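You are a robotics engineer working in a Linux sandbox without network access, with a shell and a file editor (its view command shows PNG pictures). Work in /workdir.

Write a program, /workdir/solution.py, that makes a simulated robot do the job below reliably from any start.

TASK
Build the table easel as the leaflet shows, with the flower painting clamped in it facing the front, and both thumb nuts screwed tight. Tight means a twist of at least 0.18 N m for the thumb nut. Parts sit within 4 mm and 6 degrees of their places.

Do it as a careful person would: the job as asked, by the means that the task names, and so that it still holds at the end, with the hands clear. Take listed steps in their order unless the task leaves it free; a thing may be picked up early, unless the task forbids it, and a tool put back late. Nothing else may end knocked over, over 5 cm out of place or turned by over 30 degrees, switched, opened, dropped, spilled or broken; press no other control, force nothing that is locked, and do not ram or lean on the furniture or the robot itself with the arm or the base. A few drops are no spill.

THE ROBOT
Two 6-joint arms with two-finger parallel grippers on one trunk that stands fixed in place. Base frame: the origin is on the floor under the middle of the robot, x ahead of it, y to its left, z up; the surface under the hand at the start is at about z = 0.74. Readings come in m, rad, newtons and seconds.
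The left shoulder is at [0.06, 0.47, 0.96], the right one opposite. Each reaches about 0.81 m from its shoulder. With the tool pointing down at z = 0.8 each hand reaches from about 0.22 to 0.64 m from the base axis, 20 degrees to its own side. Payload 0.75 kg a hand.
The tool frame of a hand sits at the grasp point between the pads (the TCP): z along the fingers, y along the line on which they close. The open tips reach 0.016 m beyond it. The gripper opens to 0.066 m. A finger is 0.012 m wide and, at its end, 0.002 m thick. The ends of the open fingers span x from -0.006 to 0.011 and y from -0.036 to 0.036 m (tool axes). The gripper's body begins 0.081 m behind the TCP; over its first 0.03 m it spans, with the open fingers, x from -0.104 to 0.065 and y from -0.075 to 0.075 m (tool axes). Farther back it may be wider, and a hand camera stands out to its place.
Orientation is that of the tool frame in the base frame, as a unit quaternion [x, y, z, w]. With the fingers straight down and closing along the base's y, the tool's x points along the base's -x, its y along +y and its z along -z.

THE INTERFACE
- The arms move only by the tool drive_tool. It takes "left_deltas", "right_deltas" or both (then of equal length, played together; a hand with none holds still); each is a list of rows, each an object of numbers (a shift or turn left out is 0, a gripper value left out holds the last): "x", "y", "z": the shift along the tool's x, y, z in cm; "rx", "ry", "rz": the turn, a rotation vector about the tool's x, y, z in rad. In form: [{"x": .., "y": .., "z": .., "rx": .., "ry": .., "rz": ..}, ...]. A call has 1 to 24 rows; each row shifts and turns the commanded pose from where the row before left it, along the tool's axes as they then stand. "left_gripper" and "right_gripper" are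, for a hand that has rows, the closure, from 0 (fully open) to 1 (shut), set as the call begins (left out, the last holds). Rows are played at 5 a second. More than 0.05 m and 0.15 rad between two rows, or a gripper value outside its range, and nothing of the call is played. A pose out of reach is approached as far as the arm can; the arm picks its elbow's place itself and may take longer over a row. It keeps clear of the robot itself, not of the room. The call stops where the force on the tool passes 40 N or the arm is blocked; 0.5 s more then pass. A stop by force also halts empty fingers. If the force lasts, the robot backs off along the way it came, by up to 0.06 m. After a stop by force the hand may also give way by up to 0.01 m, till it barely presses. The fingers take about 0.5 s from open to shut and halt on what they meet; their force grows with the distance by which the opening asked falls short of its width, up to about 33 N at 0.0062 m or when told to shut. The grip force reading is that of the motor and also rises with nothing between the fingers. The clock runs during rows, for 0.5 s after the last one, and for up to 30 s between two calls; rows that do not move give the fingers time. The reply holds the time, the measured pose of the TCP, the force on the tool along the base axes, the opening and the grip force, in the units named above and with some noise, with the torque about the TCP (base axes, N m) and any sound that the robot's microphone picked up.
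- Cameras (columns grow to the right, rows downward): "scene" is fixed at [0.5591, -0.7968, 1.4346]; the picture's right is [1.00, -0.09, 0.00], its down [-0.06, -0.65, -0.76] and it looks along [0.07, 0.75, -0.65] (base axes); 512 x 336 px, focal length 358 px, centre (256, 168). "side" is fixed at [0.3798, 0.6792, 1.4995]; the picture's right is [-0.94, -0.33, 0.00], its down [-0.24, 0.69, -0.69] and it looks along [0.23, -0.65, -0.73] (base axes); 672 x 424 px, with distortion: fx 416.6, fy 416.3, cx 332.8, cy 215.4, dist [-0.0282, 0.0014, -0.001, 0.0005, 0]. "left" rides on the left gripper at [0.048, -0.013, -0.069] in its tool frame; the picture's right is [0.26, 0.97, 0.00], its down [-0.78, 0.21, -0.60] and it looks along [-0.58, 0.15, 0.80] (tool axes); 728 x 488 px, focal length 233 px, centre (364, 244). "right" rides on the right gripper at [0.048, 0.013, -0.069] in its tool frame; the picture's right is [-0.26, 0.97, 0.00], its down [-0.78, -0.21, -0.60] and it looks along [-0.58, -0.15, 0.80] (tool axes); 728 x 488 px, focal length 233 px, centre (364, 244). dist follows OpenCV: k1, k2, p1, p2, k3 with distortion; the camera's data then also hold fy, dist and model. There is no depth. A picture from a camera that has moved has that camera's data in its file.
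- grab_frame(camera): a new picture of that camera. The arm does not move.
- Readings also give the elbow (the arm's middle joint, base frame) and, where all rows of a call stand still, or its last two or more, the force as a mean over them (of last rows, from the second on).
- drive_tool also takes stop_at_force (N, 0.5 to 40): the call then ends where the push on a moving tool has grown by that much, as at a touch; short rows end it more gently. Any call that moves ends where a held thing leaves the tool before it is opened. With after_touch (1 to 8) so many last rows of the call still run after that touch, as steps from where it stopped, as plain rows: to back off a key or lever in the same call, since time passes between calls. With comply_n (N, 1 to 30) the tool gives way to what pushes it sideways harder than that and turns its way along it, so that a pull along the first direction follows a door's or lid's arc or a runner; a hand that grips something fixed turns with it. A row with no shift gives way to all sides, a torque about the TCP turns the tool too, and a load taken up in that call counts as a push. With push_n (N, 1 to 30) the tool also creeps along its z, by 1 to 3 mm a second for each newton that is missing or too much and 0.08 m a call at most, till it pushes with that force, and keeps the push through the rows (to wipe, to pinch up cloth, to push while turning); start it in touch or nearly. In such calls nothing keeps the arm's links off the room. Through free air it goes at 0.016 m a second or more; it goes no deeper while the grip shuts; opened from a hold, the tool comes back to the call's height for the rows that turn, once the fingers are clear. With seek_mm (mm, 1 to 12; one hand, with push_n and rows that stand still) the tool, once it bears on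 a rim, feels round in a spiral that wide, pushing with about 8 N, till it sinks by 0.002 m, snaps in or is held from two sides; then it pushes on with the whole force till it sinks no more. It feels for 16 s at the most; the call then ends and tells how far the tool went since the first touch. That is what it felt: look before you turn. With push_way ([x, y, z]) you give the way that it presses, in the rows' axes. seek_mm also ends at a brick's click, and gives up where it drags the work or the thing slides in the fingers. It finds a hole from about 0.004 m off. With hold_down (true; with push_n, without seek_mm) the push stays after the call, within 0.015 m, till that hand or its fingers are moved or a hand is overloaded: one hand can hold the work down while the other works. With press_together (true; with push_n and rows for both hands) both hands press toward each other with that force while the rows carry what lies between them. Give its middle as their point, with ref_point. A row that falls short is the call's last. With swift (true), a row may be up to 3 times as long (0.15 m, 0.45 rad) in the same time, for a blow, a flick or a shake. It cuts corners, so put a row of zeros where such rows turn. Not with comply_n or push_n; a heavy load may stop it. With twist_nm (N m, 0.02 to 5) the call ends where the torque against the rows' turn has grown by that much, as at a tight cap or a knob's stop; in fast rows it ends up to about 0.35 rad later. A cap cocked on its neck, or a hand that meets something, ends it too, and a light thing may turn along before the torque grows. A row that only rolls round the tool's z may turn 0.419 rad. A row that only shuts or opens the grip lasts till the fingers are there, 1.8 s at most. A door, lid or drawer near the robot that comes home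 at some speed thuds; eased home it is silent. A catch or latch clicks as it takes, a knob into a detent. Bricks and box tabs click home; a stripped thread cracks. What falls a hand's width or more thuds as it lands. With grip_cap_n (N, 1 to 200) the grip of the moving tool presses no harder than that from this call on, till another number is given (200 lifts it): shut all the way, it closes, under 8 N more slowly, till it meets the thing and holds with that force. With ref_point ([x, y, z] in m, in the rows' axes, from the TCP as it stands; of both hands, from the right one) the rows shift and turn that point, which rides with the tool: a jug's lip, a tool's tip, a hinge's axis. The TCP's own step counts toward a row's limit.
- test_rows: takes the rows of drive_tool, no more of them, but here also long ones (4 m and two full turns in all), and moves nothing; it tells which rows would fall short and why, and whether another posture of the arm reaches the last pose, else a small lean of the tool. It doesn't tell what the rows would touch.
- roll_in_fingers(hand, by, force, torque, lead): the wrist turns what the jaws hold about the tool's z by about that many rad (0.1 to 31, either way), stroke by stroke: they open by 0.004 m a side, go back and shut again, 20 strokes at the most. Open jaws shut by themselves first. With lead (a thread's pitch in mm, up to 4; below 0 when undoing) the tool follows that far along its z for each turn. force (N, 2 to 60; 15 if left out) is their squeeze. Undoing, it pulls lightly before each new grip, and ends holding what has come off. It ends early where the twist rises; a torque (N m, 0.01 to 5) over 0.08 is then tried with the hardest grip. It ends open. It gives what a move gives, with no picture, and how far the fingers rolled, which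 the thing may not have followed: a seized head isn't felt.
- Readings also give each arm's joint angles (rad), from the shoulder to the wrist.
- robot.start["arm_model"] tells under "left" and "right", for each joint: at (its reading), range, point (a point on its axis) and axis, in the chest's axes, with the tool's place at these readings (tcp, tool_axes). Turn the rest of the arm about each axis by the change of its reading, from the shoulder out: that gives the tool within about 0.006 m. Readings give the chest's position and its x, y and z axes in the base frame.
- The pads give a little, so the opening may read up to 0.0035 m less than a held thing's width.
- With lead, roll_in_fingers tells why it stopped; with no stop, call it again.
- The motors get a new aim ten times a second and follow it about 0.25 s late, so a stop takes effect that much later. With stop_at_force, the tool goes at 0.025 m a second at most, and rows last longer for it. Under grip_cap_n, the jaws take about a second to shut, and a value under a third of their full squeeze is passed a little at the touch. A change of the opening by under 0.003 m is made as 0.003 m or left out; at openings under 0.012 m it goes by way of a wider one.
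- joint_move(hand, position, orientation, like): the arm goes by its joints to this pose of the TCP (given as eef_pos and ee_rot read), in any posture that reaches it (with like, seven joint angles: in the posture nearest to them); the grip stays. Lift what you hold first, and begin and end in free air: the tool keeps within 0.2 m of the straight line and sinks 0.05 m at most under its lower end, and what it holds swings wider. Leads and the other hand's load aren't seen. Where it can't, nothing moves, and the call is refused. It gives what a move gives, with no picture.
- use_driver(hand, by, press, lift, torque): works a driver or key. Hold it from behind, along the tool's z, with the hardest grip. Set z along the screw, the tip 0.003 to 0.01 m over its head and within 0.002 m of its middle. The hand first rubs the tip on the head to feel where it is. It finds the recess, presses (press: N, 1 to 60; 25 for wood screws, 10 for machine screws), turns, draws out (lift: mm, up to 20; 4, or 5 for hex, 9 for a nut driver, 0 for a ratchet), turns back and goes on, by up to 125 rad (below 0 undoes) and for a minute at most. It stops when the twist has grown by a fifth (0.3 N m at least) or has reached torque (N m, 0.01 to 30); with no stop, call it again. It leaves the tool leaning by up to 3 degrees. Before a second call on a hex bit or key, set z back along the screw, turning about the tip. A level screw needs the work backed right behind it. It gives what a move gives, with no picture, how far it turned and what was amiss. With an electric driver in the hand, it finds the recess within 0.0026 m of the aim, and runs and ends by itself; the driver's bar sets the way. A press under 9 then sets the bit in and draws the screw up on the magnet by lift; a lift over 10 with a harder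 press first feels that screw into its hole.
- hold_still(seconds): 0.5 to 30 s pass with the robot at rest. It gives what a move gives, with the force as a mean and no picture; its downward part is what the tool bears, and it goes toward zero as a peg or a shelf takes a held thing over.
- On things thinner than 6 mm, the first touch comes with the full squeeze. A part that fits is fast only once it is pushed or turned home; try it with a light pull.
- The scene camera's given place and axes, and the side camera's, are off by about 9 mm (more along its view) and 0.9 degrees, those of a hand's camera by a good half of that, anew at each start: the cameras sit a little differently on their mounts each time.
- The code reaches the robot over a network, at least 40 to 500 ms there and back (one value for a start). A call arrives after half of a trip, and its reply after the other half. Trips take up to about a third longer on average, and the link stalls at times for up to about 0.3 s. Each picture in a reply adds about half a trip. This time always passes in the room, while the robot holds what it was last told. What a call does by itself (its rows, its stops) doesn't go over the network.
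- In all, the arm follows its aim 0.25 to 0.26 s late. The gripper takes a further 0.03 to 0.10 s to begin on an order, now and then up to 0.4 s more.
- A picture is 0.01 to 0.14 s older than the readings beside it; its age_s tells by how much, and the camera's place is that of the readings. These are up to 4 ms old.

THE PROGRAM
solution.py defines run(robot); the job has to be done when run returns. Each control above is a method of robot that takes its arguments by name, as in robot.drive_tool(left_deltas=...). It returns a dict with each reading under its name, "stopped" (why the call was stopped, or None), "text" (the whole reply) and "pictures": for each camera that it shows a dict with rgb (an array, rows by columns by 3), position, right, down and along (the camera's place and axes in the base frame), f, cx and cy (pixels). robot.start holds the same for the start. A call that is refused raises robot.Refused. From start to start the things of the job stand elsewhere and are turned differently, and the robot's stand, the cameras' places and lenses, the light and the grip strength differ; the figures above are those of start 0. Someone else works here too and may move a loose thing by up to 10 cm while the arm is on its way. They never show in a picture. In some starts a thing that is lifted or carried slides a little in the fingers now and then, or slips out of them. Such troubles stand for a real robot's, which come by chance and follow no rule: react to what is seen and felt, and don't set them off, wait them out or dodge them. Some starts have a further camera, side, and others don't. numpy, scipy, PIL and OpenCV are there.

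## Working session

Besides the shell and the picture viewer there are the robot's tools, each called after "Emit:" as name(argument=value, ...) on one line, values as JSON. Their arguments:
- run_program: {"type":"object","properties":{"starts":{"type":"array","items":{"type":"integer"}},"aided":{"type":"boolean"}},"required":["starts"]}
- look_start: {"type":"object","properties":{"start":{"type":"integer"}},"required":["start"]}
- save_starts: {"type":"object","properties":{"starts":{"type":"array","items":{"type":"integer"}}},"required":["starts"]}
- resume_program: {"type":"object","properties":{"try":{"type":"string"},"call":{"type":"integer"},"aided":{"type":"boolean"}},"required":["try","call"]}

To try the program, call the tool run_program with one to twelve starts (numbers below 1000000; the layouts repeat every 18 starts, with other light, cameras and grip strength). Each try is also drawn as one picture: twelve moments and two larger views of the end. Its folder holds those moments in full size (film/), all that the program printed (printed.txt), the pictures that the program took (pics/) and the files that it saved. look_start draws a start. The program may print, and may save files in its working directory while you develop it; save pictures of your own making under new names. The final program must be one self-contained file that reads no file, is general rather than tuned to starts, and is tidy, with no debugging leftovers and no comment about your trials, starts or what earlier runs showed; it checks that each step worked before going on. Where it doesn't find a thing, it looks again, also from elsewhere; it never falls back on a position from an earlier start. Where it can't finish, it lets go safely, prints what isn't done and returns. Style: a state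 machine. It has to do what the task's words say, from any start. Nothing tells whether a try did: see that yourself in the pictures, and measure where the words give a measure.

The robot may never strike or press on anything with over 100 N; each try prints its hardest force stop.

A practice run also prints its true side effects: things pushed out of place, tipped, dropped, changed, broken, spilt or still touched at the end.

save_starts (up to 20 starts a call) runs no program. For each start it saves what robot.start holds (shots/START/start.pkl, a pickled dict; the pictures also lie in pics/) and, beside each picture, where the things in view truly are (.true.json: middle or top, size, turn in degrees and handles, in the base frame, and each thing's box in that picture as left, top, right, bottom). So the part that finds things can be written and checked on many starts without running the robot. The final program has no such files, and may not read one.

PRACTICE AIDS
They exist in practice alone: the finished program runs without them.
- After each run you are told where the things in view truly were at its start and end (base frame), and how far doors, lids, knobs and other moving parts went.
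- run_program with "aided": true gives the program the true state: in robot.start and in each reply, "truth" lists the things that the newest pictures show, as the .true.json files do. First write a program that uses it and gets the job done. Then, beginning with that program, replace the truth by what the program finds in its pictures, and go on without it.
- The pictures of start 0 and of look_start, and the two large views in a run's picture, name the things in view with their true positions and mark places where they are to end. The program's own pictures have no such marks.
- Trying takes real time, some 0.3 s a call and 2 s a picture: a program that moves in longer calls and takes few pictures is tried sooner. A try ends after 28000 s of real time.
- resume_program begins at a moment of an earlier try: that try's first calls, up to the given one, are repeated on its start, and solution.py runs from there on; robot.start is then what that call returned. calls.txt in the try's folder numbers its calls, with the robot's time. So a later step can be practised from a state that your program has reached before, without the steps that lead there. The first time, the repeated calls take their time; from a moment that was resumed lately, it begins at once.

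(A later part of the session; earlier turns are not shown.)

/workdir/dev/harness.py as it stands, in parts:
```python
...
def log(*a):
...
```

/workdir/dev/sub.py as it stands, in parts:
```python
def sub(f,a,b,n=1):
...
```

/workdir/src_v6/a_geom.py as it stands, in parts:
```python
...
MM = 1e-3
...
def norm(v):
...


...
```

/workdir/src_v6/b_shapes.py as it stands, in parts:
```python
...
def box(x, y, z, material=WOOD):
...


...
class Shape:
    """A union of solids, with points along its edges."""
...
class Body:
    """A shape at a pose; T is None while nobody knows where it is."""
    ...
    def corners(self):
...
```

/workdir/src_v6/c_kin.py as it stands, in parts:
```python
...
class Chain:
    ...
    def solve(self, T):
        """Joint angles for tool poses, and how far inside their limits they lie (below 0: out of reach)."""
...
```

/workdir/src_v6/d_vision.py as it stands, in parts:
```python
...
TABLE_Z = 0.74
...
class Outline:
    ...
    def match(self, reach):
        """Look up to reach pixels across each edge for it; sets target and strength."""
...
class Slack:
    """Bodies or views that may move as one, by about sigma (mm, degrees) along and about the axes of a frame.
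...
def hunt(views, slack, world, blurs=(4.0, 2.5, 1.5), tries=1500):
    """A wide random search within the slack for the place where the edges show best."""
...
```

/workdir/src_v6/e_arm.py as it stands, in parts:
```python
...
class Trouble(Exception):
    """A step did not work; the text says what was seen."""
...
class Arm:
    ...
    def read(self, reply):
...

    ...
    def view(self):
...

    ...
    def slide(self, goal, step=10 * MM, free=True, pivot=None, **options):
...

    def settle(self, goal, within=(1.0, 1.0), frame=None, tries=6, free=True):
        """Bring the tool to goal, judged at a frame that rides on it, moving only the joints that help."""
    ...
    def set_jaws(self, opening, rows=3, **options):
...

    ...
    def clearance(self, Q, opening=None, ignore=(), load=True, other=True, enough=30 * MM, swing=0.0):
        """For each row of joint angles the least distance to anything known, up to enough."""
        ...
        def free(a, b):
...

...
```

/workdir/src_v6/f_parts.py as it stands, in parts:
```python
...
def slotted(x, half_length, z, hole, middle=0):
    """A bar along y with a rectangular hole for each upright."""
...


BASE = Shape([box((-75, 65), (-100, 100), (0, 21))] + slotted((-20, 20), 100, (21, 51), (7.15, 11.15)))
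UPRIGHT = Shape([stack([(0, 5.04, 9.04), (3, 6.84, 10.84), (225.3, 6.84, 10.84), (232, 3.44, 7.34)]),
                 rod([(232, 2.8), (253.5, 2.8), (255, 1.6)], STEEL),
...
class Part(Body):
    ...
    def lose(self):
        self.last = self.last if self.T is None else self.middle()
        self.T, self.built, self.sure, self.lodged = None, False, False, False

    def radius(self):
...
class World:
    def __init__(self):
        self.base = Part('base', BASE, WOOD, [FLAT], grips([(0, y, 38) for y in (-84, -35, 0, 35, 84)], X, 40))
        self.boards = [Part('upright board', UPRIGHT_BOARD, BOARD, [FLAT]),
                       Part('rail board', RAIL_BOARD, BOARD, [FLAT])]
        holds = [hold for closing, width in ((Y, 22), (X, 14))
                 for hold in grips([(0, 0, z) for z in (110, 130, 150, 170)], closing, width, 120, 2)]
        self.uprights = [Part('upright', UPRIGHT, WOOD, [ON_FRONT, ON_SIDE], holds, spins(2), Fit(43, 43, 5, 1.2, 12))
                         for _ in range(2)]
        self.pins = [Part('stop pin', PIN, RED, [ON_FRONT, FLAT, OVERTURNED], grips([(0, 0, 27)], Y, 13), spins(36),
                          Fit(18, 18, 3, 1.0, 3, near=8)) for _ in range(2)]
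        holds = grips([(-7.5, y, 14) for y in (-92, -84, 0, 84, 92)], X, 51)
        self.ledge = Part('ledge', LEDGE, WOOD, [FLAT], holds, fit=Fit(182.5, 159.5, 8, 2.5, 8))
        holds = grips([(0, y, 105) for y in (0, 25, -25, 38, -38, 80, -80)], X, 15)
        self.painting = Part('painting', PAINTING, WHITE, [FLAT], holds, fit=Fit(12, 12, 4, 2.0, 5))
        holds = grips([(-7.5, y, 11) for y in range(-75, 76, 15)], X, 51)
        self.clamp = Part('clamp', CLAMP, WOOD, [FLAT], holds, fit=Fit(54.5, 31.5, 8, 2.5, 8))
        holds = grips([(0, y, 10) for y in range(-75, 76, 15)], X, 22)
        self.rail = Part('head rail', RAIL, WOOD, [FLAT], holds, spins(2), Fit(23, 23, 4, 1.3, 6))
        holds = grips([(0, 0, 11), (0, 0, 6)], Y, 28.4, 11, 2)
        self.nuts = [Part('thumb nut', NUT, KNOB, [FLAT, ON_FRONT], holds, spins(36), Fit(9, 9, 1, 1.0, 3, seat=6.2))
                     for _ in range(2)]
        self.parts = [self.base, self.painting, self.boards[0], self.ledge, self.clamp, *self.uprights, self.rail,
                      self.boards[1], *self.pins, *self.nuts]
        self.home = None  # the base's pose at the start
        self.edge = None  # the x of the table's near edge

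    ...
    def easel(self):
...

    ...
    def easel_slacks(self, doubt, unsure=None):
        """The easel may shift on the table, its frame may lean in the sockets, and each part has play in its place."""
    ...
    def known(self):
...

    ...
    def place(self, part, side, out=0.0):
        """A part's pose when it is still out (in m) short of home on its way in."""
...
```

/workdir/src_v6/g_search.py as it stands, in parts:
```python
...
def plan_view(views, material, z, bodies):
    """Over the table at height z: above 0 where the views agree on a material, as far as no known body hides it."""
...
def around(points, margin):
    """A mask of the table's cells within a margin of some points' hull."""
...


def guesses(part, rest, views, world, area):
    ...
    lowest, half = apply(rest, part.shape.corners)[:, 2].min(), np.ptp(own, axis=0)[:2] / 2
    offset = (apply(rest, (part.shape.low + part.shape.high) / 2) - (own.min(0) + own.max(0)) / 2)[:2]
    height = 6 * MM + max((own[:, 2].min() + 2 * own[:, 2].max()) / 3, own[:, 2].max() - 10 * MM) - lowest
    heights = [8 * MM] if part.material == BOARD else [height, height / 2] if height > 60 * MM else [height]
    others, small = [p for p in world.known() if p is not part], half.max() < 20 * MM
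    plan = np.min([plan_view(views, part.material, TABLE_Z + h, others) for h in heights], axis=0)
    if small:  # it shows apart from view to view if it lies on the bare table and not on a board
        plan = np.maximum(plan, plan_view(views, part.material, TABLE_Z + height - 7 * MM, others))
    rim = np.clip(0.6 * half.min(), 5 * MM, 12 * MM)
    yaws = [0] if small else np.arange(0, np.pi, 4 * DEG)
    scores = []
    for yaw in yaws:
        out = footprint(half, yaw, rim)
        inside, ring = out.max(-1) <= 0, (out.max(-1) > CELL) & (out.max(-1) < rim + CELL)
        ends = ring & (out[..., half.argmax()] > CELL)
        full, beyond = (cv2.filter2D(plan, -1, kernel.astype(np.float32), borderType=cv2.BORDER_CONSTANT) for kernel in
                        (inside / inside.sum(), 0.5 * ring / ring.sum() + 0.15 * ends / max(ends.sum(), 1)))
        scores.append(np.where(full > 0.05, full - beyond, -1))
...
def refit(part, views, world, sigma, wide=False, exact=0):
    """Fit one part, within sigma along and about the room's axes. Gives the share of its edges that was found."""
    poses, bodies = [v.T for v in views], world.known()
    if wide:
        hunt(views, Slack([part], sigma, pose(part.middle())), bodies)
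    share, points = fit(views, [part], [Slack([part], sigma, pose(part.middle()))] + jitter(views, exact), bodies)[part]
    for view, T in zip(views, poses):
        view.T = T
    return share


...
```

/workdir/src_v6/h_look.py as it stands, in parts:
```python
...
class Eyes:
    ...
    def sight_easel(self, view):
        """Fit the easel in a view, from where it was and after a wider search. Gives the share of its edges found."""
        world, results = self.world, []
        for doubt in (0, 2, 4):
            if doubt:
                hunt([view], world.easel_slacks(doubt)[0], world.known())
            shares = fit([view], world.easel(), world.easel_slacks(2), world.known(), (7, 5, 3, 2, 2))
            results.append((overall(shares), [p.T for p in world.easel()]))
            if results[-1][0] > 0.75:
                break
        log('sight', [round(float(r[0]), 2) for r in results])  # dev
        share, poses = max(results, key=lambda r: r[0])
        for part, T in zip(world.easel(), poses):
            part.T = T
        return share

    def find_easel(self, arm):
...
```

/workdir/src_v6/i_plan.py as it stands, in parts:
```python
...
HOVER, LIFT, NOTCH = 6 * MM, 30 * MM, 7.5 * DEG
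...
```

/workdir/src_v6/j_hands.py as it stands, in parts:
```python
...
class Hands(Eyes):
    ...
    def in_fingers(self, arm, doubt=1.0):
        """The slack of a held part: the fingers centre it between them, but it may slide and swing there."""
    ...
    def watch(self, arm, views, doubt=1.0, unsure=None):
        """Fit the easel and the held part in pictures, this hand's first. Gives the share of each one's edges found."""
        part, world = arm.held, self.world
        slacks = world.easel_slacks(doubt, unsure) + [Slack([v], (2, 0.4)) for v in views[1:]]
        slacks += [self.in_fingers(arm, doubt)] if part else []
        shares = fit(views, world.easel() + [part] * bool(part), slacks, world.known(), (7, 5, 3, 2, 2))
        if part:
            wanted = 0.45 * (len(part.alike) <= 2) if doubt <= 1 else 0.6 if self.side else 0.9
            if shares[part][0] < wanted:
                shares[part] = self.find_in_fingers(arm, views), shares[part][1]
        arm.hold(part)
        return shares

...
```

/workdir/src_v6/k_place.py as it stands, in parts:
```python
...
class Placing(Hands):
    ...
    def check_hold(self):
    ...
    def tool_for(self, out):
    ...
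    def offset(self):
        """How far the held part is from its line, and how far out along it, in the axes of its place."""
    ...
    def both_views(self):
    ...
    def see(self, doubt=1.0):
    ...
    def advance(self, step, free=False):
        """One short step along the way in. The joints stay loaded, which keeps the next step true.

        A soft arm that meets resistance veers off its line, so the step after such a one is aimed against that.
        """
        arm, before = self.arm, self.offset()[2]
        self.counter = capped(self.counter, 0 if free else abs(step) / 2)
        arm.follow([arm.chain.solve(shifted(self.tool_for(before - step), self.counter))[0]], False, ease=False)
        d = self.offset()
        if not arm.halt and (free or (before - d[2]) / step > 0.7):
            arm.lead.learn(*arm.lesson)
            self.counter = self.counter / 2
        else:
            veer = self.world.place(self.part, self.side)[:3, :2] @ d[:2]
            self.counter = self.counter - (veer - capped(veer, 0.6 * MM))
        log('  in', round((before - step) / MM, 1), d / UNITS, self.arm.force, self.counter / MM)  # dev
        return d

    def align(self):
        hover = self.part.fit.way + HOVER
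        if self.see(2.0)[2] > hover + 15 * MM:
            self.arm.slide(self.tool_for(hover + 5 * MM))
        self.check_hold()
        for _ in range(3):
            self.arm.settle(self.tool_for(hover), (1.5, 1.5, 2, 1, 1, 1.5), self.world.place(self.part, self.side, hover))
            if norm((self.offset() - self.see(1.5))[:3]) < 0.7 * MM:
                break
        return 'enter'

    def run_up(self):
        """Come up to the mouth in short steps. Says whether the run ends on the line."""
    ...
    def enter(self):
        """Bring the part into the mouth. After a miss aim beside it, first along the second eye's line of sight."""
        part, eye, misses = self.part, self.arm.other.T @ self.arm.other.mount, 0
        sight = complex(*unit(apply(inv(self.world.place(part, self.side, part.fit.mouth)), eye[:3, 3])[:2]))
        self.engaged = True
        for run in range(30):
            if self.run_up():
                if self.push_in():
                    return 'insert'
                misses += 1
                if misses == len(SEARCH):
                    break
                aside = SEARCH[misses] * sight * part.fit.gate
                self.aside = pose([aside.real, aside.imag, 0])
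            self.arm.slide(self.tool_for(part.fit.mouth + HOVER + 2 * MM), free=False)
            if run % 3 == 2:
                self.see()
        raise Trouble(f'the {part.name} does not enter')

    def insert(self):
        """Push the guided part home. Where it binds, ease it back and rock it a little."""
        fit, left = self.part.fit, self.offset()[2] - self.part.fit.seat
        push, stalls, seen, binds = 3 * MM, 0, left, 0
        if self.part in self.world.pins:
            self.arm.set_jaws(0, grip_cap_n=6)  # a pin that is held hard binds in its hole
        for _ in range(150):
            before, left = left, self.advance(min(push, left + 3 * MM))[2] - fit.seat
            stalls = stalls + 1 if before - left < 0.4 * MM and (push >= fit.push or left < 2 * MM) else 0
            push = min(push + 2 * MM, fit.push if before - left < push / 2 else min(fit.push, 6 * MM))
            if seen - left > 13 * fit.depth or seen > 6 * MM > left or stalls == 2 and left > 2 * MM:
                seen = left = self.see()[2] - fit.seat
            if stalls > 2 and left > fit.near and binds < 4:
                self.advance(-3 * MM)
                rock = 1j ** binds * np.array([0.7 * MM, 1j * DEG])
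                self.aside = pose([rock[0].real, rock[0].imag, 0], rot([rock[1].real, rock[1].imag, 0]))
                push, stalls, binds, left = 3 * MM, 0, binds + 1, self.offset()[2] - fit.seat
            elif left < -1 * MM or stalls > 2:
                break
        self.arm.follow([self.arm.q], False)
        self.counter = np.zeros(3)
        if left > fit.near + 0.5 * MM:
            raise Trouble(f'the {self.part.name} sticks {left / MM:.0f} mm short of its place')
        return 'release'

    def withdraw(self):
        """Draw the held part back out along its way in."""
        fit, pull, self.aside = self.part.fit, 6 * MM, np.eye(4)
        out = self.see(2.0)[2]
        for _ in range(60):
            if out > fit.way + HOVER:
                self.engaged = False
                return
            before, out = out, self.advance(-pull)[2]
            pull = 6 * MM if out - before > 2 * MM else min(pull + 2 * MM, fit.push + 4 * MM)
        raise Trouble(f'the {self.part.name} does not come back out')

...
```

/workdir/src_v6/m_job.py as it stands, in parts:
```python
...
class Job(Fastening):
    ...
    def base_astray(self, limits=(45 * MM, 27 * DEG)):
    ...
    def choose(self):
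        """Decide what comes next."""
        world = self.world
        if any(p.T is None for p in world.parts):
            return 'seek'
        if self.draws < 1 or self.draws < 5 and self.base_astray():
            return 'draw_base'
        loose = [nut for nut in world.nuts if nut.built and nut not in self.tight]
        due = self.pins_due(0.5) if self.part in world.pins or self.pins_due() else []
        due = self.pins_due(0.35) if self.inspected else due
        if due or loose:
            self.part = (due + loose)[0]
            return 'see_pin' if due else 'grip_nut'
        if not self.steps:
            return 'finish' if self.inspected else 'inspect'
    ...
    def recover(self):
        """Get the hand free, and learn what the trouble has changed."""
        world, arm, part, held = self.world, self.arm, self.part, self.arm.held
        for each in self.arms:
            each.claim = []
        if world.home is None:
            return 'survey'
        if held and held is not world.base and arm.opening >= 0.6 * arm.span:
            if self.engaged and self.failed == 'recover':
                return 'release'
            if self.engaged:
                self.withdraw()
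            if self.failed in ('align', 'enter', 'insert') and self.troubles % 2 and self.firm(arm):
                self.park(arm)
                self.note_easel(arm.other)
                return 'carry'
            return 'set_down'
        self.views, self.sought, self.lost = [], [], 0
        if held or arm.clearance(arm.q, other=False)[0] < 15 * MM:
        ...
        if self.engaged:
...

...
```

```bash
cd /workdir; cat src/d_vision.py; cat src/l_fasten.py
```

```text
# ---------------------------------------------------------------- pictures

TABLE_Z = 0.74
MIX = np.array([[1 / 3, 1 / 3, 1 / 3], [0.9, 0, -0.9], [0.6, -1.2, 0.6]], np.float32)
UNITS = np.array([MM] * 3 + [DEG] * 3)


def camera_pose(picture):
    axes = np.column_stack([picture['right'], picture['down'], picture['along']])
    return pose(picture['position'], Rotation.from_matrix(axes).as_matrix())


class View:
    """A picture with its camera's pose T (x right, y down, z along) and what rides in front of that camera."""

    def __init__(self, picture, T, gain):
        self.rgb, self.T, self.gain = picture['rgb'], T, gain
        self.f, self.centre = picture['f'], np.array([picture['cx'] - 0.5, picture['cy'] - 0.5])
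        self.size = np.array(self.rgb.shape[1::-1])
        self.riders, self.others = [], []

    def colours(self):
        return self.rgb.astype(np.float32) * self.gain.astype(np.float32)

    @cached_property
    def image(self):
        return cv2.transform(self.colours(), MIX)

    def grippers(self):
        return [Body(b.name, b.shape, self.T @ b.T) for b in self.riders] + self.others

    def project(self, points):
        c = apply(inv(self.T), points)
        return c[..., :2] / np.maximum(c[..., 2:], 1e-4) * self.f + self.centre, c[..., 2]

    def rays(self, pixels):
        return unit(np.c_[(pixels - self.centre) / self.f, np.ones(len(pixels))]) @ self.T[:3, :3].T

    def inside(self, pixels, margin=3):
        return np.all((pixels > margin) & (pixels < self.size - 1 - margin), axis=-1)


def sample(image, pixels):
    p = pixels.astype(np.float32)
    return cv2.remap(image, p[..., 0], p[..., 1], cv2.INTER_LINEAR, borderMode=cv2.BORDER_REPLICATE)


def cast(bodies, origin, rays):
    """Cast rays at bodies and the table: distance, expected colour, material, number of the body."""
    down = rays[:, 2] < -1e-3
    far = np.where(down, (TABLE_Z - 4 * MM - origin[2]) / np.where(down, rays[:, 2], -1), np.inf)
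    material, up = np.where(far < 0.6, TABLE, UNKNOWN), np.ones(len(rays))
    which = np.full(len(rays), -1)
    for number, body in enumerate(bodies):
        t, n, m = body.shape.cast(apply(inv(body.T), origin), rays @ body.T[:3, :3])
        hit = t < far
        far[hit], material[hit], up[hit], which[hit] = t[hit], m[hit], n[hit] @ body.T[2, :3], number
    shade = np.interp(up, [-1, 0, 1], [0.35, 0.6, 1.0])
    return far, (COLOURS[material] * shade[:, None]) @ MIX.T, material, which


class Outline:
    """Points on the edges of one body that should show in a view, with the change of colour across them."""

    def __init__(self, view, body, world, spacing=3.0, most=200, clear=1.6):
        shape, eye, bodies = body.shape, view.T[:3, 3], world + view.grippers()
        places = apply(body.T, shape.points)
        pixel, depth = view.project(places)
        along = view.project(apply(body.T, shape.points + shape.steps))[0] - pixel
        facing = np.einsum('nij,nj->ni', shape.normals, apply(inv(body.T), eye) - shape.points) > 0
        keep = (depth > 0.02) & view.inside(pixel) & np.where(shape.smooth, facing.sum(1) == 1, facing.any(1))
        run = np.cumsum(np.linalg.norm(along, axis=1) * keep)
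        i = np.flatnonzero(keep & (np.diff(np.floor(run / max(spacing, run[-1] / (4 * most))), prepend=0) > 0))
        i = i[cast(bodies, eye, view.rays(pixel[i]))[0] > np.linalg.norm(places[i] - eye, axis=1) - 0.7 * MM]
        normal = unit(along[i]) @ np.array([[0, 1], [-1, 0]])
        beside = pixel[i] + np.array([-clear, -0.15, 0.15, clear])[:, None, None] * normal
        _, colour, material, _ = cast(bodies, eye, view.rays(beside.reshape(-1, 2)))
        colour, material = colour.reshape(4, -1, 3), material.reshape(4, -1)
        change = colour[2] - colour[1]
        stray = np.linalg.norm(colour[0] - colour[1], axis=1) + np.linalg.norm(colour[3] - colour[2], axis=1)
        size = np.linalg.norm(change, axis=1)
        grey = np.isin(material[1:3], (TABLE, UNKNOWN, STEEL))
        change[grey.any(0) & np.isin(material[1:3], (WOOD, RED)).any(0), 0] *= 0.3
        good = np.flatnonzero((size > 22) & (stray < 0.7 * size) & ~grey.all(0))
        good = good[np.unique(np.linspace(0, len(good) - 1, min(most, len(good))).astype(int))]
        self.view, self.body, self.points = view, body, shape.points[i[good]]
        self.normal, self.change = normal[good], change[good]

    def __len__(self):
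        return len(self.points)

    def match(self, reach):
        """Look up to reach pixels across each edge for it; sets target and strength."""
        pixel = self.view.project(apply(self.body.T, self.points))[0]
        offsets = np.arange(-np.ceil(reach) - 2, np.ceil(reach) + 2.1, 0.5)
        along = self.normal @ np.array([[0, 1], [-1, 0]])
        line = pixel[:, None] + offsets[:, None] * self.normal[:, None]
        profile = sum(sample(self.view.image, line + k * along[:, None]) for k in (-1, 0, 1)) / 3
        slope = (profile[:, 4:] - profile[:, :-4] + profile[:, 3:-1] - profile[:, 1:-3]) / 1.5
        offsets = offsets[2:-2]
        size = np.linalg.norm(self.change, axis=1)
        response = np.einsum('nkc,nc->nk', slope, self.change / size[:, None])
        peak = (response[:, 1:-1] >= response[:, :-2]) & (response[:, 1:-1] > response[:, 2:])
        fair = response[:, 1:-1] > 0.45 * np.linalg.norm(slope[:, 1:-1], axis=2)
        worth = np.minimum(response[:, 1:-1], 0.7 * size[:, None]) * np.exp(-0.7 * (offsets[1:-1] / reach) ** 2)
        worth = worth * (peak & fair)
        k, rows = worth.argmax(1) + 1, np.arange(len(pixel))
        a, b, c = (response[rows, k + d] for d in (-1, 0, 1))
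        offset = offsets[k] + 0.25 * np.clip((a - c) / np.minimum(a - 2 * b + c, -1e-6), -1, 1)
        self.target = pixel + offset[:, None] * self.normal
        self.strength = np.clip(b / 25, 0.3, 1) * ((worth.max(1) > 0) & (b > np.maximum(6, 0.1 * size)))

    def misfit(self):
        """Distances from the targets in pixels, the points, and the distances' slopes by the points' places."""
        places = apply(self.body.T, self.points)
        c = apply(inv(self.view.T), places)
        z = np.maximum(c[:, 2:], 1e-3)
        r = np.sum((c[:, :2] / z * self.view.f + self.view.centre - self.target) * self.normal, axis=1)
        g = np.c_[self.normal, -np.sum(self.normal * c[:, :2], axis=1) / z[:, 0]] * self.view.f / z
        return r, places, g @ self.view.T[:3, :3].T


class Slack:
    """Bodies or views that may move as one, by about sigma (mm, degrees) along and about the axes of a frame.

    The anchor is where the first of them is expected; without one, that is where it stands.
    """

    def __init__(self, members, sigma, frame=None, anchor=None):
        self.members, self.sigma = members, np.repeat(sigma, 6 // len(sigma)) * UNITS
        frame = members[0].T if frame is None else frame
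        self.frame = frame if anchor is None else anchor @ inv(members[0].T) @ frame
        self.x = gap(inv(self.frame) @ frame, np.eye(4))

    def now(self):
        return self.frame @ pose(self.x[:3], rot(self.x[3:]))

    def move(self, x):
        before, self.x = inv(self.now()), x
        step = self.now() @ before
        for member in self.members:
            member.T = tidy(step @ member.T)

    def slopes(self, places, gradients):
        axes = self.frame[:3, :3]
        return np.c_[gradients @ axes, np.cross(places - apply(self.frame, self.x[:3]), gradients) @ axes]


def fit(views, bodies, slacks, world, reaches=(7, 5, 3, 2)):
    """Use the slack till the bodies' edges lie on the pictures' edges. Gives each body's (share found, points)."""
    prior = np.concatenate([s.sigma for s in slacks]) ** -2.0
    for reach in reaches:
        outlines = [o for o in (Outline(v, b, world) for v in views for b in bodies) if len(o) > 2]
        for o in outlines:
            o.match(reach)
        for _ in range(4):
            x = np.concatenate([s.x for s in slacks])
            H, g = np.diag(prior), prior * x
            for o in outlines:
                r, places, gradients = o.misfit()
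                sides = [(o.body in s.members) - (o.view in s.members) for s in slacks]
                J = np.hstack([side * s.slopes(places, gradients) if side else np.zeros((len(r), 6))
                               for side, s in zip(sides, slacks)])
                weighted = J.T * (o.strength / (1 + (r / (0.25 * reach)) ** 2))
                H, g = H + weighted @ J, g + weighted @ r
            for s, new in zip(slacks, (x - np.linalg.solve(H, g)).reshape(-1, 6)):
                s.move(new)
    spread = np.linalg.inv(H)
    for k, s in enumerate(slacks):
        s.spread = spread[6 * k:6 * k + 6, 6 * k:6 * k + 6]
    hits = {b: np.concatenate([[]] + [(np.abs(o.misfit()[0]) < 1) & (o.strength > 0) for o in outlines if o.body is b])
            for b in bodies}
    return {b: (h.sum() / (len(h) + 3), len(h)) for b, h in hits.items()}


def overall(shares):
    return sum(share * points for share, points in shares.values()) / (sum(n for _, n in shares.values()) + 10)


def hunt(views, slack, world, blurs=(4.0, 2.5, 1.5), tries=1500):
    """A wide random search within the slack for the place where the edges show best."""
    dice, spread = np.random.default_rng(0), 1.0
    for blur in blurs:
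        outlines = [o for o in (Outline(v, b, world, 5.0, 50) for v in views for b in slack.members) if len(o) > 2]
        xs = slack.x + dice.normal(size=(tries, 6)) * slack.sigma * spread * np.linspace(0, 1.3, tries)[:, None] ** 0.4
        turns, score = Rotation.from_rotvec(xs[:, 3:]).as_matrix(), np.zeros(tries)
        for o in outlines:
            local = apply(inv(slack.now()) @ o.body.T, o.points)
            pixels = o.view.project(apply(slack.frame, local @ turns.transpose(0, 2, 1) + xs[:, None, :3]))[0]
            image, step = cv2.GaussianBlur(o.view.image, (0, 0), blur), o.normal * blur
            response = np.sum((sample(image, pixels + step) - sample(image, pixels - step)) * o.change, axis=2)
            score += np.clip(response / (0.45 * np.sum(o.change ** 2, axis=1)), -0.3, 1).sum(1)
        count = sum(map(len, outlines))
        slack.move(xs[np.argmax(score / (count + 1) - 0.004 * np.sum((xs / slack.sigma) ** 2, axis=1))])
        spread *= 0.4
    return score.max() / (count + 5)


# ---------------------------------------------------------------- states: nuts and pins

TWIST = 0.3  # N m at which a stroke stops; a nut is tight from 0.18 on
PITCH = 1 * MM
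PIN_REST = 300  # seconds after which the pins, which creep out under the ledge, are looked at again


class Fastening(Placing):
    def best_stroke(self, nut):
        holds = [g.T for g in grasps(nut) if g.cost == 0 and g.T[1, 1] > 0 and -0.8 < g.T[2, 2] < -0.3]
        strokes = [(sweep(arm, nut, hold), arm) for arm in self.arms for hold in holds]
        stroke, arm = max(strokes, key=lambda s: min(len(s[0]), 19) - 4 * abs(s[0][0][2, 2] + 0.65)
                          + 2 * self.troubles * self.dice.random())
        spare = max(len(stroke) - 17, 0) // 2
        return stroke[spare:len(stroke) - spare], arm

    def grip_nut(self):
        """Bring an open hand round the nut, at the start of its longest stroke."""
        nut = self.part
        nut.twist = np.eye(4)
        self.world.rebuild()
        self.stroke, self.arm = self.best_stroke(nut)
        arm, tools = self.arm, nut.T @ self.stroke
        log('stroke', arm.side, len(tools), np.arccos(-tools[0, 2, 2]) / DEG)  # dev
        out = way_out(arm, tools[0], 42 * MM, [nut])[0]
        if len(tools) < 3 or out is None:
            raise Trouble('no hand can turn the thumb nut')
        self.park(arm.other)
        arm.set_jaws(42 * MM)
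        arm.travel(arm.chain.solve(shifted(tools[0], out))[0])
        arm.claim = list(arm.chain.solve(tools[::2])[0])
        self.second = self.second_eye(arm, nut.T[:3, 3] - 2 * MM * Z, 0.3 * Z)
        arm.claim = []
        for share in (0.4, 0.0):
            self.see_nut()
            arm.slide(shifted(nut.T @ self.stroke[0], out * share), 6 * MM)
        self.strokes = self.stops = 0
        return 'turn_nut'

    def see_nut(self):
        nut, views = self.part, self.both_views()
        match, error = self.locate(nut, views)
        snap('nut', views, self.world, 3, at=nut.middle(), half=110)  # dev
        if match < 0.25:
            raise Trouble('the thumb nut does not show on its stud')
        nut.out = float(np.clip(error[2] * MM, 0, nut.fit.mouth))

    def turn_nut(self):
        """One stroke: shut, turn clockwise, open and go back. The nut is tight when it is down and stops two strokes."""
        arm, nut = self.arm, self.part
        frame = pose(nut.T[:3, 3], self.world.place(nut, nut.side)[:3, :3])
        arm.settle(frame @ self.stroke[0], (1.0, 2), frame, 3)
        before, fine = arm.T, nut.out < 1.5 * MM
        angles = np.arange(1, (len(self.stroke) - 1) * (1 + fine) + 1) * NOTCH / (1 + fine)
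        tools = np.array([frame @ pose(-Z * MM) @ turn(Z, -angle) @ self.stroke[0] for angle in angles])
        arm.asked = 0
        stopped = not arm.follow(arm.chain.solve(tools)[0], False, ease=False, wait=3, twist_nm=TWIST)
        turned, span, torque = -gap(arm.T, before)[3:] @ frame[:3, 2], arm.opening, arm.torque[2]
        twisted = stopped and 'torque' in arm.halt
        arm.asked = 42 * MM
        back = [frame @ turn(Z, -angle) @ self.stroke[0] for angle in np.linspace(turned, 0, int(turned / NOTCH) + 2)]
        arm.follow(arm.chain.solve(np.array(back[1:]))[0], wait=3)
        nut.out = max(nut.out - PITCH * turned / (2 * np.pi), 0)
        self.strokes, self.stops, self.wound = self.strokes + 1, (self.stops + 1) * twisted, self.wound + angles[-1]
        log('turn', self.strokes, turned / DEG, span / MM, torque, nut.out / MM, twisted, round(arm.time))  # dev
        if abs(span - 27 * MM) > 4 * MM or stopped and not twisted:
            raise Trouble(f'a stroke on the thumb nut failed: {arm.halt or "the fingers missed it"}')
        if twisted or self.strokes % 3 == 1:
            self.see_nut()
        if self.stops > 1 and nut.out < 2 * MM:
            self.tight.append(nut)
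            self.troubles, self.wound, nut.out = 0, 0.0, 0.0
        elif self.stops > 3 or self.wound > 24 * np.pi:
            self.wound = 0.0
            raise Trouble(f'the thumb nut does not come down; it is {nut.out / MM:.1f} mm high')
        elif not self.pins_due(1.3):
            return 'turn_nut'
        self.let_go(arm, nut)
        self.park(arm.other)
        self.park(arm)
        return 'choose'

    def pins_due(self, patience=1.0):
        return [pin for pin in self.world.pins if pin.built and self.left.time - pin.seen > PIN_REST * patience]

    def side_view(self, pin):
        """A view of a pin from the front and one side, under the ledge."""
        frame = self.world.upright_at(pin.side)
        points = apply(frame, np.array([(-x, 0, 64) for x in (9, 15, 21, 27)]) * MM)
        own, other = self.arms[::pin.side * (-1) ** self.troubles]
        for self.arm, distance in ((own, 0.13), (own, 0.17), (other, 0.15), (own, 0.23), (other, 0.23)):
            toward = frame[:3, :3] @ [-0.8, 1 if self.arm is self.left else -1, 0.1]
            self.park(self.arm.other)
            view = self.look(self.arm, points, distance, toward, 2 * distance + 0.05 * self.troubles, but=[pin],
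                             floor=TABLE_Z + 0.05)
            if view:
                return view
        raise Trouble('no camera gets a view of the stop pin')

    def see_pin(self):
        """See how far a pin stands out."""
        pin, world, view = self.part, self.world, self.side_view(self.part)
        arm = self.arm
        if self.sight_easel(view) < 0.35:  # much of it lies in the ledge's shadow
            raise Trouble('the easel is not where it was')
        match, pin.out = standing_out(pin, view, world)
        log('pin', pin.side, arm.side, match, pin.out / MM, (apply(inv(world.upright_at(pin.side)), view.T[:3, 3]) - [0, 0, 0.067]) * 100, self.true_out(pin))  # dev
        snap('pin', [view], world, 4, at=pin.middle(), half=70)  # dev
        if match < 0.35:
            raise Trouble('the stop pin does not show in its hole')
        if pin.out > ((0.6 if self.inspected else 1.2) + 0.5 * self.pokes) * MM:
            if self.pokes < 5 and self.all_pokes < 24:
                return 'press_pin'
            print(f'A stop pin still stands {pin.out / MM:.0f} mm out.')
        pin.seen, self.pokes, self.troubles = arm.time, 0, 0
        self.park(arm)
        return 'choose'

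    def best_poke(self, pin):
        frame, (poses, faults), best = self.world.upright_at(pin.side), pokes(), (np.inf, None, None)
        tools = np.stack([frame @ pose(-X * out * MM) @ poses for out in (0, 8, 16, 26)], axis=1)
        for arm in self.arms:
            askew = 1 - unit((frame[:3, 3] - arm.chain.shoulder) * [1, 1, 0]) @ frame[:3, 0]
            chance = 0.5 * (self.troubles + self.pokes) * (self.dice.random(len(poses)) + self.dice.random())
            costs = awkwardness(arm, tools) + faults + 3 * askew + chance
            for k in np.argsort(costs):
                if costs[k] < best[0]:
                    room = arm.clearance(arm.chain.solve(tools[k])[0], 0, [pin], False, False, 9 * MM).min()
                    best = min(best, (costs[k] + cramp(room + 1 * MM), arm, poses[k]), key=lambda b: b[0])
        return best

    def press_pin(self):
        """Press a pin home with the tips of the shut fingers, stirring a little so that it does not jam."""
        pin, world = self.part, self.world
        cost, arm, poke = self.best_poke(pin)
        log('poke', pin.side, arm and arm.side, cost, poke is not None and poke[:3, :3].T.ravel())  # dev
        if cost == np.inf:
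            raise Trouble('no finger can reach the stop pin')
        self.pokes, self.all_pokes = self.pokes + 1, self.all_pokes + 1
        self.arm, clear = arm, max(pin.out / MM + 6, 12)

        def tool(out, y=0.0, z=0.0):
            return world.upright_at(pin.side) @ pose(np.array([-out, y, z]) * MM) @ poke

        def tip():
            return (apply(inv(world.upright_at(pin.side)) @ arm.T @ inv(poke), HEAD) - HEAD) / MM

        self.park(arm.other)
        self.park(arm)
        arm.set_jaws(0)
        arm.travel(arm.chain.solve(tool(26))[0])
        for out in (26, clear + 2):
            arm.settle(tool(out), (2, 2))
            self.watch(arm, [arm.view()])
        for out in np.linspace(clear - 2, pin.out / MM - 1.5, 5):
            arm.follow([arm.chain.solve(tool(out))[0]], out > pin.out / MM + 2, ease=False)
            log('  poke', out, tip())  # dev
        push = 0.0
        for k in range(10):
            before = tip()
            if before[0] > 2 or abs(before[1]) > 5:
                break
            push = min(push + 1.5, 7)
            q = arm.chain.solve(tool(-before[0] - 1.5 - push / 3, 0, before[2] / 2 + 1 + (-1) ** k))[0]
            arm.follow([arm.bearing(q, push * world.upright_at(pin.side)[:3, 0])], False, ease=False)
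            log('  stir', push, tip())  # dev
            push -= 1.5 * (tip()[0] - before[0] > 1) + 1.5 * (tip()[1] * np.sign(arm.chain.shoulder[1]) > 2)
        arm.slide(tool(26), 6 * MM)
        self.park(arm)
        return 'see_pin'

    def true_out(self, pin):  # dev
        T = self.robot.truth  # dev
        T = (T['things'] if isinstance(T, dict) else T) or []  # dev
        b = [x for x in T if x['name'] == 'easel base']  # dev
        D = [(np.array(x['centre']) - b[0]['centre']) @ about(2, (b[0]['yaw'] + 90) * DEG) / MM for x in T if b and x['name'] == 'stop pin']  # dev
        return [round(float(-d[0] - 1), 1) for d in D if d[1] * pin.side > 0], b and (b[0]['centre'][:2], b[0]['yaw'])  # dev
```

```bash
cd /workdir; cat runs/04[5-9]*_start*/log.txt runs/05*_start*/log.txt | grep STOP | sed 's/\[[0-9]*\] //; s/row [0-9]*//; s/[0-9.]\+/N/g' | cut -c1-130 | sort | uniq -c | sort -rn; for d in runs/04[5-9]*_start* runs/05*_start*; do awk -v d=${d#runs/} '/==/{st=$3} /STOP/&&!/torque/&&!/left the tool/{print d, st, substr($0,1,110)}' $d/log.txt; done | head -30
cat > dev/u43.py <<'E'
import re,glob,sys,numpy as np
from collections import defaultdict
rows=defaultdict(list)
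for d in sorted(glob.glob('runs/04[5-9]*_start*')+glob.glob('runs/05*_start*')+glob.glob('runs/06*_start*')):
    L=open(d+'/log.txt').read().split('\n'); name=None; st=''; lost=0
    for l in L:
        m=re.match(r'\[\d+\] plan (.*?) (left|right) ',l)
        if m: name=m[1]
        m=re.match(r'\[\d+\] == (\w+?)\d',l)
        if m:
            if st=='insert': rows[name].append((round(lost,1),round(out,1),d[5:]))
            st=m[1]; lost=0
        m=re.match(r'\[\d+\] +in \S+ \[(.*?)\]',l)
        if m: out=float(m[1].split()[2])
        m=re.match(r'\[\d+\] see \[(.*?)\] (.*)',l)
        if m and st=='insert': o=float(m[1].split()[2]); lost+=o-out; out=o
for n,R in rows.items(): print(n,np.percentile([r[0] for r in R],[0,10,50,90,100]),sorted(R)[-4:])
E
python dev/u43.py
```

```text
    130 STOP drive_tool stopped in  (left hand): the torque grew by the amount asked; the commanded pose is now the measured one
    102 STOP drive_tool stopped in  (right hand): the torque grew by the amount asked; the commanded pose is now the measured one
      9 STOP drive_tool stopped in  (left hand): the held thing left the tool; the commanded pose is now the measured one
      9 STOP drive_tool ['right hand out of reach, approached as far as the arm can']
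      5 STOP drive_tool stopped in  (right hand): the held thing left the tool; the commanded pose is now the measured one
      1 STOP drive_tool stopped in  (left hand): the arm was blocked (forearm on something outside); the commanded pose is now the measure
050_start103 enter3 [441] STOP drive_tool ['right hand out of reach, approached as far as the arm can']
050_start103 enter3 [443] STOP drive_tool ['right hand out of reach, approached as far as the arm can']
050_start103 enter3 [444] STOP drive_tool ['right hand out of reach, approached as far as the arm can']
050_start103 enter3 [445] STOP drive_tool ['right hand out of reach, approached as far as the arm can']
050_start103 recover3 [451] STOP drive_tool ['right hand out of reach, approached as far as the arm can']
050_start103 recover3 [452] STOP drive_tool ['right hand out of reach, approached as far as the arm can']
050_start103 recover3 [453] STOP drive_tool ['right hand out of reach, approached as far as the arm can']
050_start103 recover3 [454] STOP drive_tool ['right hand out of reach, approached as far as the arm can']
057_start303 press_pin9 [1395] STOP drive_tool ['right hand out of reach, approached as far as the arm can']
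058_start310 insert4 [498] STOP drive_tool stopped in row 2 (left hand): the arm was blocked (forearm on something outside); the coawk: fatal: cannot open file `runs/046_start1/log.txt' for reading: No such file or directory
Traceback (most recent call last):
  File "/workdir/dev/u43.py", line 5, in <module>
    L=open(d+'/log.txt').read().split('\n'); name=None; st=''; lost=0
      ~~~~^^^^^^^^^^^^^^
FileNotFoundError: [Errno 2] No such file or directory: 'runs/046_start1/log.txt'
```

```bash
cd /workdir; sed -i "s#    L=open(d+'/log.txt')#    if not glob.glob(d+'/log.txt'): continue\n    L=open(d+'/log.txt')#" dev/u43.py; python dev/u43.py; grep "plan stop pin" runs/05[068]_start*/log.txt | awk '{print $1,$5,$6,$7}' | sed 's/runs.//; s/.log.txt:.*\]//' | awk '$3>4' | tr '\n' ';'
```

```text
upright [-1.8 -0.4  0.   0.4  2.2] [(0.9, -0.1, '056_start219'), (0.9, 0.3, '058_start314'), (1.3, 1.1, '047_start12'), (2.2, 2.1, '048_start49')]
stop pin [-1.4 -0.4  0.   0.9  6.3] [(3.1, -1.5, '056_start116'), (5.1, -2.0, '047_start8'), (5.6, -2.3, '050_start108'), (6.3, -1.2, '047_start10')]
ledge [-20.7   -1.81  -0.45   0.42  33.1 ] [(1.4, 0.3, '057_start306'), (2.5, 140.6, '045_start14'), (9.5, -2.3, '050_start107'), (33.1, 30.0, '045_start16')]
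painting [-2.7  -0.26  0.    0.1   0.4 ] [(0.2, 1.3, '050_start108'), (0.3, -1.0, '048_start36'), (0.3, 1.0, '047_start10'), (0.4, -0.1, '056_start201')]
clamp [-1.9  -1.1  -0.05  0.45  2.3 ] [(0.8, -0.9, '047_start17'), (0.9, -0.1, '056_start125'), (1.0, 0.4, '056_start113'), (2.3, -0.1, '058_start318')]
head rail [-2.6  -1.26 -0.6  -0.1   1.5 ] [(0.2, 0.1, '056_start201'), (0.6, 1.2, '048_start52'), (0.8, 1.5, '045_start15'), (1.5, 0.6, '056_start113')]
thumb nut [0. 0. 0. 0. 0.] [(0, 6.8, '048_start40'), (0, 6.8, '056_start112'), (0, 6.9, '045_start18'), (0, 7.1, '050_start106')]
None [0.1 0.1 0.1 0.1 0.1] [(0.1, -1.3, '049_start49')]
050_start103 right 13.97 14.33;050_start103 right 14.13 16.32;050_start104 right 11.85 12.64;050_start106 right 9.92 11.43;056_start114 right 12.07 13.12;056_start201 right 11.93 13.31;058_start319 right 13.87 13.61;
```

```bash
cd /workdir; cat > /tmp/e.py <<'E'
exec(open('/workdir/dev/sub.py').read())
sub('f_parts.py',"for y in (-92, -84, 0, 84, 92)], X, 51)","for y in (-92, -84, -72, -60, 0, 60, 72, 84, 92)], X, 51)")
sub('f_parts.py',"""BASE = Shape([box((-75, 65), (-100, 100), (0, 21))] + slotted((-20, 20), 100, (21, 51), (7.15, 11.15)))
""","""BEAM = Shape(slotted((-20, 20), 100, (21, 51), (7.15, 11.15)))
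BASE = Shape([box((-75, 65), (-100, 100), (0, 21)), *BEAM.solids])
""")
sub('f_parts.py',"""        self.T, self.built, self.sure, self.lodged = None, False, False, False
""","""        self.T, self.built, self.sure, self.lodged, self.hunches = None, False, False, False, []
""")
sub('g_search.py',"""    rim = np.clip(0.6 * half.min(), 5 * MM, 12 * MM)
""","""    if small and part.origin is not None:  # it may have fallen onto the base's plate
        others[0] = Body('beam', BEAM, world.base.T)
        on_plate = plan_view(views, part.material, TABLE_Z + height + 14 * MM, others)
        plan = np.where(around(world.base.corners(), 1 * MM), on_plate, plan)
    rim = np.clip(0.6 * half.min(), 5 * MM, 12 * MM)
""")
sub('j_hands.py',"""        part, world = arm.held, self.world
        slacks = world.easel_slacks(doubt, unsure) + [Slack([v], (2, 0.4)) for v in views[1:]]
        slacks += [self.in_fingers(arm, doubt)] if part else []
        shares = fit(views, world.easel() + [part] * bool(part), slacks, world.known(), (7, 5, 3, 2, 2))
        if part:
""","""        part, world, results = arm.held, self.world, []
        things = world.easel() + [part] * bool(part)
        before = [thing.T for thing in things + views]
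        for wide in (False, True):
            if wide:
                put(things + views, before)
                hunt(views, world.easel_slacks(3)[0], world.known())
            slacks = world.easel_slacks(doubt, unsure) + [Slack([v], (2, 0.4)) for v in views[1:]]
            slacks += [self.in_fingers(arm, doubt)] if part else []
            shares = fit(views, things, slacks, world.known(), (7, 5, 3, 2, 2))
            results.append((overall({p: shares[p] for p in world.easel()}) - 0.1 * wide, shares,
                            [thing.T for thing in things + views]))
            if results[0][0] > 0.5:
                break
        if wide:  # dev
            log('  wide', [round(float(r[0]), 2) for r in results])  # dev
        _, shares, poses = max(results, key=lambda r: r[0])
        put(things + views, poses)
        if part:
""")
sub('d_vision.py',"""def overall(shares):""","""def put(things, poses):
    for thing, T in zip(things, poses):
        thing.T = T


def overall(shares):""")
sub('g_search.py',"""    for view, T in zip(views, poses):
        view.T = T
    return share
""","""    put(views, poses)
    return share
""")
sub('h_look.py',"""        for part, T in zip(world.easel(), poses):
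            part.T = T
        return share
""","""        put(world.easel(), poses)
        return share
""")
sub('k_place.py',"""        d = self.offset()
        if not arm.halt and (free""","""        if 'blocked' in (arm.halt or ''):
            raise Trouble(f'the {arm.side} arm is blocked')
        d = self.offset()
        if not arm.halt and (free""")
sub('k_place.py',"""    def align(self):
        hover = self.part.fit.way + HOVER
        if self.see(2.0)[2] > hover + 15 * MM:
            self.arm.slide(self.tool_for(hover + 5 * MM))
        self.check_hold()
        for _ in range(3):
            self.arm.settle(self.tool_for(hover), (1.5, 1.5, 2, 1, 1, 1.5), self.world.place(self.part, self.side, hover))
            if norm((self.offset() - self.see(1.5))[:3]) < 0.7 * MM:
                break
        return 'enter'
""","""    def check_way(self):
        \"\"\"A part that has swivelled in the fingers gives the hand another way home, which must still be free.\"\"\"
        arm, fit = self.arm, self.part.fit
        Q, margin = arm.chain.solve(np.array([self.tool_for(out) for out in np.linspace(fit.seat, fit.way, 10)]))
        room = arm.clearance(Q, load=False, other=False).min()
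        log('  way', margin.min(), room / MM)  # dev
        if margin.min() < -0.06 or room < -5 * MM:
            raise Trouble(f'the {self.part.name} has turned too far in the fingers')

    def align(self):
        hover = self.part.fit.way + HOVER
        if self.see(2.0)[2] > hover + 15 * MM:
            self.arm.slide(self.tool_for(hover + 5 * MM))
        self.check_hold()
        for _ in range(3):
            self.arm.settle(self.tool_for(hover), (1.5, 1.5, 2, 1, 1, 1.5), self.world.place(self.part, self.side, hover))
            if norm((self.offset() - self.see(1.5))[:3]) < 0.7 * MM:
                break
        return 'enter'
""")
sub('k_place.py',"""        self.engaged = True
        for run in range(30):
            if self.run_up():
""","""        for run in range(30):
            self.check_way()
            self.engaged = True
            if self.run_up():
""")
sub('k_place.py',"""        fit, left = self.part.fit, self.offset()[2] - self.part.fit.seat
        push, stalls, seen, binds = 3 * MM, 0, left, 0
        if self.part in self.world.pins:
            self.arm.set_jaws(0, grip_cap_n=6)  # a pin that is held hard binds in its hole
        for _ in range(150):
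""","""        fit, left = self.part.fit, self.offset()[2] - self.part.fit.seat
        push, stalls, seen, binds, stride, mouths = 3 * MM, 0, left, 0, 13 * fit.depth, self.mouths(self.part)
        if self.part in self.world.pins:
            self.arm.set_jaws(0, grip_cap_n=6)  # a pin that is held hard binds in its hole
            stride = 3 * MM  # one that binds pushes the easel away, which shows only in pictures
        for _ in range(150):
""")
sub('k_place.py',"""            if seen - left > 13 * fit.depth or seen > 6 * MM > left or stalls == 2 and left > 2 * MM:
                seen = left = self.see()[2] - fit.seat
""","""            if seen - left > stride and left > 2 * MM or seen > 6 * MM > left or stalls == 2 and left > 2 * MM:
                seen = left = self.see()[2] - fit.seat
            if norm((self.mouths(self.part) - mouths).mean(0)) > 7 * MM:
                break
""")
sub('k_place.py',"""        out = self.see(2.0)[2]
        for _ in range(60):
""","""        self.watch(self.arm, self.both_views(), 2.0)
        out = self.offset()[2]
        for _ in range(60):
""")
sub('m_job.py',"""            if self.engaged and self.failed == 'recover':
                return 'release'
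""","""            wedged = self.failed == 'insert' and part in (world.ledge, world.clamp, world.rail)
            if self.engaged and (self.failed == 'recover' or wedged):  # a wedged bar would draw the uprights out
                return 'release'
""")
sub('m_job.py',"""        if any(p.T is None for p in world.parts):
            return 'seek'
        if self.draws < 1 or self.draws < 5 and self.base_astray():
""","""        if any(p.T is None for p in world.parts):
            return 'seek'
        if self.draws < 1 or self.draws < 6 and self.base_astray():
""")
E
python /tmp/e.py; grep -n "self.solids\|class Shape" -A1 src/b_shapes.py | head; cat dev/off.py | head -60; ls runs/058_start319 | grep cp_ | tr '\n' ' '
```

```text
42:class Shape:
43-    """A union of solids, with points along its edges."""
--
46:        self.solids = solids
47-        self.planes = np.vstack([s.planes for s in solids])
"""Offline: load src + harness; replies(run) ; replay(run, checkpoint)"""
import sys,pickle,glob,json,time,os
sys.path.insert(0,'/workdir/dev')
from sheet import sheet
from plot import plot
OFFLINE=True
for _f in sorted(glob.glob('/workdir/src/*.py'))+['/workdir/dev/harness.py','/workdir/dev/draw.py']:
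    exec(compile(open(_f).read(),_f,'exec'),globals())
def rundir(run): return sorted(glob.glob(f'/workdir/runs/*{run}'))[-1]
def replies(run):
    out={}
    with open(rundir(run)+'/replies.pkl','rb') as f:
        while True:
            try: n,name,kw,r=pickle.load(f)
            except (EOFError,pickle.UnpicklingError): return out
            out[n]=(name,kw,r)
def decode(r):
    r=dict(r)
    if r.get('pictures'): r['pictures']={c:dict(p,rgb=cv2.imdecode(p['rgb'],1)) for c,p in r['pictures'].items()}
    return r
class Done(BaseException): pass
class Fake:
    class Refused(Exception): pass
    def __init__(s,run,n=None,until=None):
        s.R=replies(run);s.n=min(s.R) if n is None else n;s.start=decode(s.R[min(s.R)][2]);s.until=until or max(s.R)
    def __getattr__(s,name):
        def call(**kw):
            s.n+=1
            if s.n>s.until: raise Done(f'end {s.n}')
            if s.R[s.n][0]!=name: raise Done(f'diverged at {s.n}: {name} vs {s.R[s.n][0]}')
            return decode(s.R[s.n][2])
        return call
def load_cp(run,name,until=None):
    p=sorted(glob.glob(rundir(run)+f'/cp_*{name}*.pkl'))[-1];n=int(os.path.basename(p)[3:7])
    Spy(Fake(run,n,until),n);return restore(p)
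def truth_of(start):
    T={}
    for f in glob.glob(f'/workdir/shots/{start%18}/pics/*.true.json'):
        for t in json.load(open(f))['things']: T[(t['name'],tuple(t['centre']))]=t
    return list(T.values())
cp_0060_choose0@1888_3766_3897_10422_3693_-3935_10404.pkl cp_0066_choose0@2412_3766_3899_10430_6485_-2714_8470.pkl cp_0071_choose0@2591_3766_3899_10430_6609_-2218_8395.pkl cp_0077_choose0@2785_3766_3899_10431_4430_-3341_8576.pkl cp_0104_choose0@3438_3759_3889_10405_3694_-3943_10436.pkl cp_0109_choose0@3560_3754_3894_10401_5425_-3010_8914.pkl cp_0119_carry0@3744_3751_3898_10401_5501_-2278_8021.pkl cp_0138_enter0@4101_5392_1666_8224_5455_872_9324.pkl cp_0164_release0@4389_5396_1662_8222_5456_875_8824.pkl cp_0173_choose1@4630_3757_3906_10402_3693_-3933_10421.pkl cp_0179_choose1@4775_3755_3910_10402_5209_-2091_8834.pkl cp_0192_carry1@5036_3755_3912_10404_6173_-2313_8071.pkl cp_0205_enter1@5311_4816_1120_8845_5904_-181_9269.pkl cp_0225_release1@5538_4820_1115_8846_5922_-192_8785.pkl cp_0233_choose2@5744_3758_3914_10400_3686_-3940_10429.pkl cp_0238_choose2@5866_3757_3916_10402_4406_-3124_8127.pkl cp_0253_carry2@6163_3753_3917_10402_4468_-3403_8201.pkl cp_0268_enter2@6553_4966_1523_8247_5117_773_8261.pkl cp_0284_release2@6732_4972_1519_8252_5345_900_8267.pkl cp_0293_choose3@7026_3761_3902_10415_3688_-3931_10419.pkl cp_0298_choose3@7234_3752_3892_10400_3683_-3939_10419.pkl cp_0303_choose3@7367_3760_3894_10416_5196_-4164_8150.pkl cp_0318_carry3@7819_3765_3896_10429_5077_-4290_7861.pkl cp_0335_enter3@8181_5350_59_8652_5584_-262_8259.pkl cp_0379_recover3@8689_5353_57_8640_5797_-170_8257.pkl cp_0382_recover3@8716_5353_58_8640_5798_-171_8257.pkl cp_0382_release3@8716_5353_58_8640_5798_-171_8257.pkl cp_0399_recover3@9285_3754_3892_10404_3688_-3953_10419.pkl cp_0403_choose3@9382_3754_3893_10405_5057_-85_8655.pkl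 cp_0408_choose3@9540_3754_3896_10405_4757_-4707_8446.pkl cp_0413_choose3@9725_3754_3896_10408_5812_-1671_8439.pkl cp_0419_choose3@9976_5283_136_8638_3681_-3942_10416.pkl cp_0425_choose3@10180_4429_-106_8507_3679_-3945_10417.pkl cp_0433_choose3@10511_3760_3898_10405_6562_-1804_8513.pkl cp_0442_choose3@10866_6100_2167_9174_3686_-3946_10408.pkl cp_0450_choose3@11129_3757_3904_10400_5104_-2531_8598.pkl cp_0455_choose3@11349_3755_3907_10402_6516_-1663_8740.pkl cp_0463_choose3@11655_4452_2039_8516_3683_-3944_10410.pkl cp_0467_choose3@11826_6225_1920_9083_3682_-3947_10411.pkl cp_0475_choose3@12092_3764_3904_10396_6109_-3998_8607.pkl cp_0482_choose3@12332_4697_4668_8506_3687_-3928_10412.pkl cp_0489_choose3@12607_5388_680_9323_3682_-3929_10413.pkl cp_0495_choose3@12842_5966_3847_8541_3681_-3928_10415.pkl cp_0503_choose3@13128_3759_3907_10400_4857_-725_8549.pkl cp_0508_choose3@13297_3758_3907_10402_5041_-4515_8468.pkl cp_0513_choose3@13470_3757_3907_10403_4266_-1824_8599.pkl cp_0518_choose3@13652_3757_3907_10404_5404_-472_8562.pkl cp_0526_choose3@13935_5793_2870_8399_3680_-3940_10407.pkl cp_0531_choose3@14090_5850_1609_9033_3678_-3943_10409.pkl 
```

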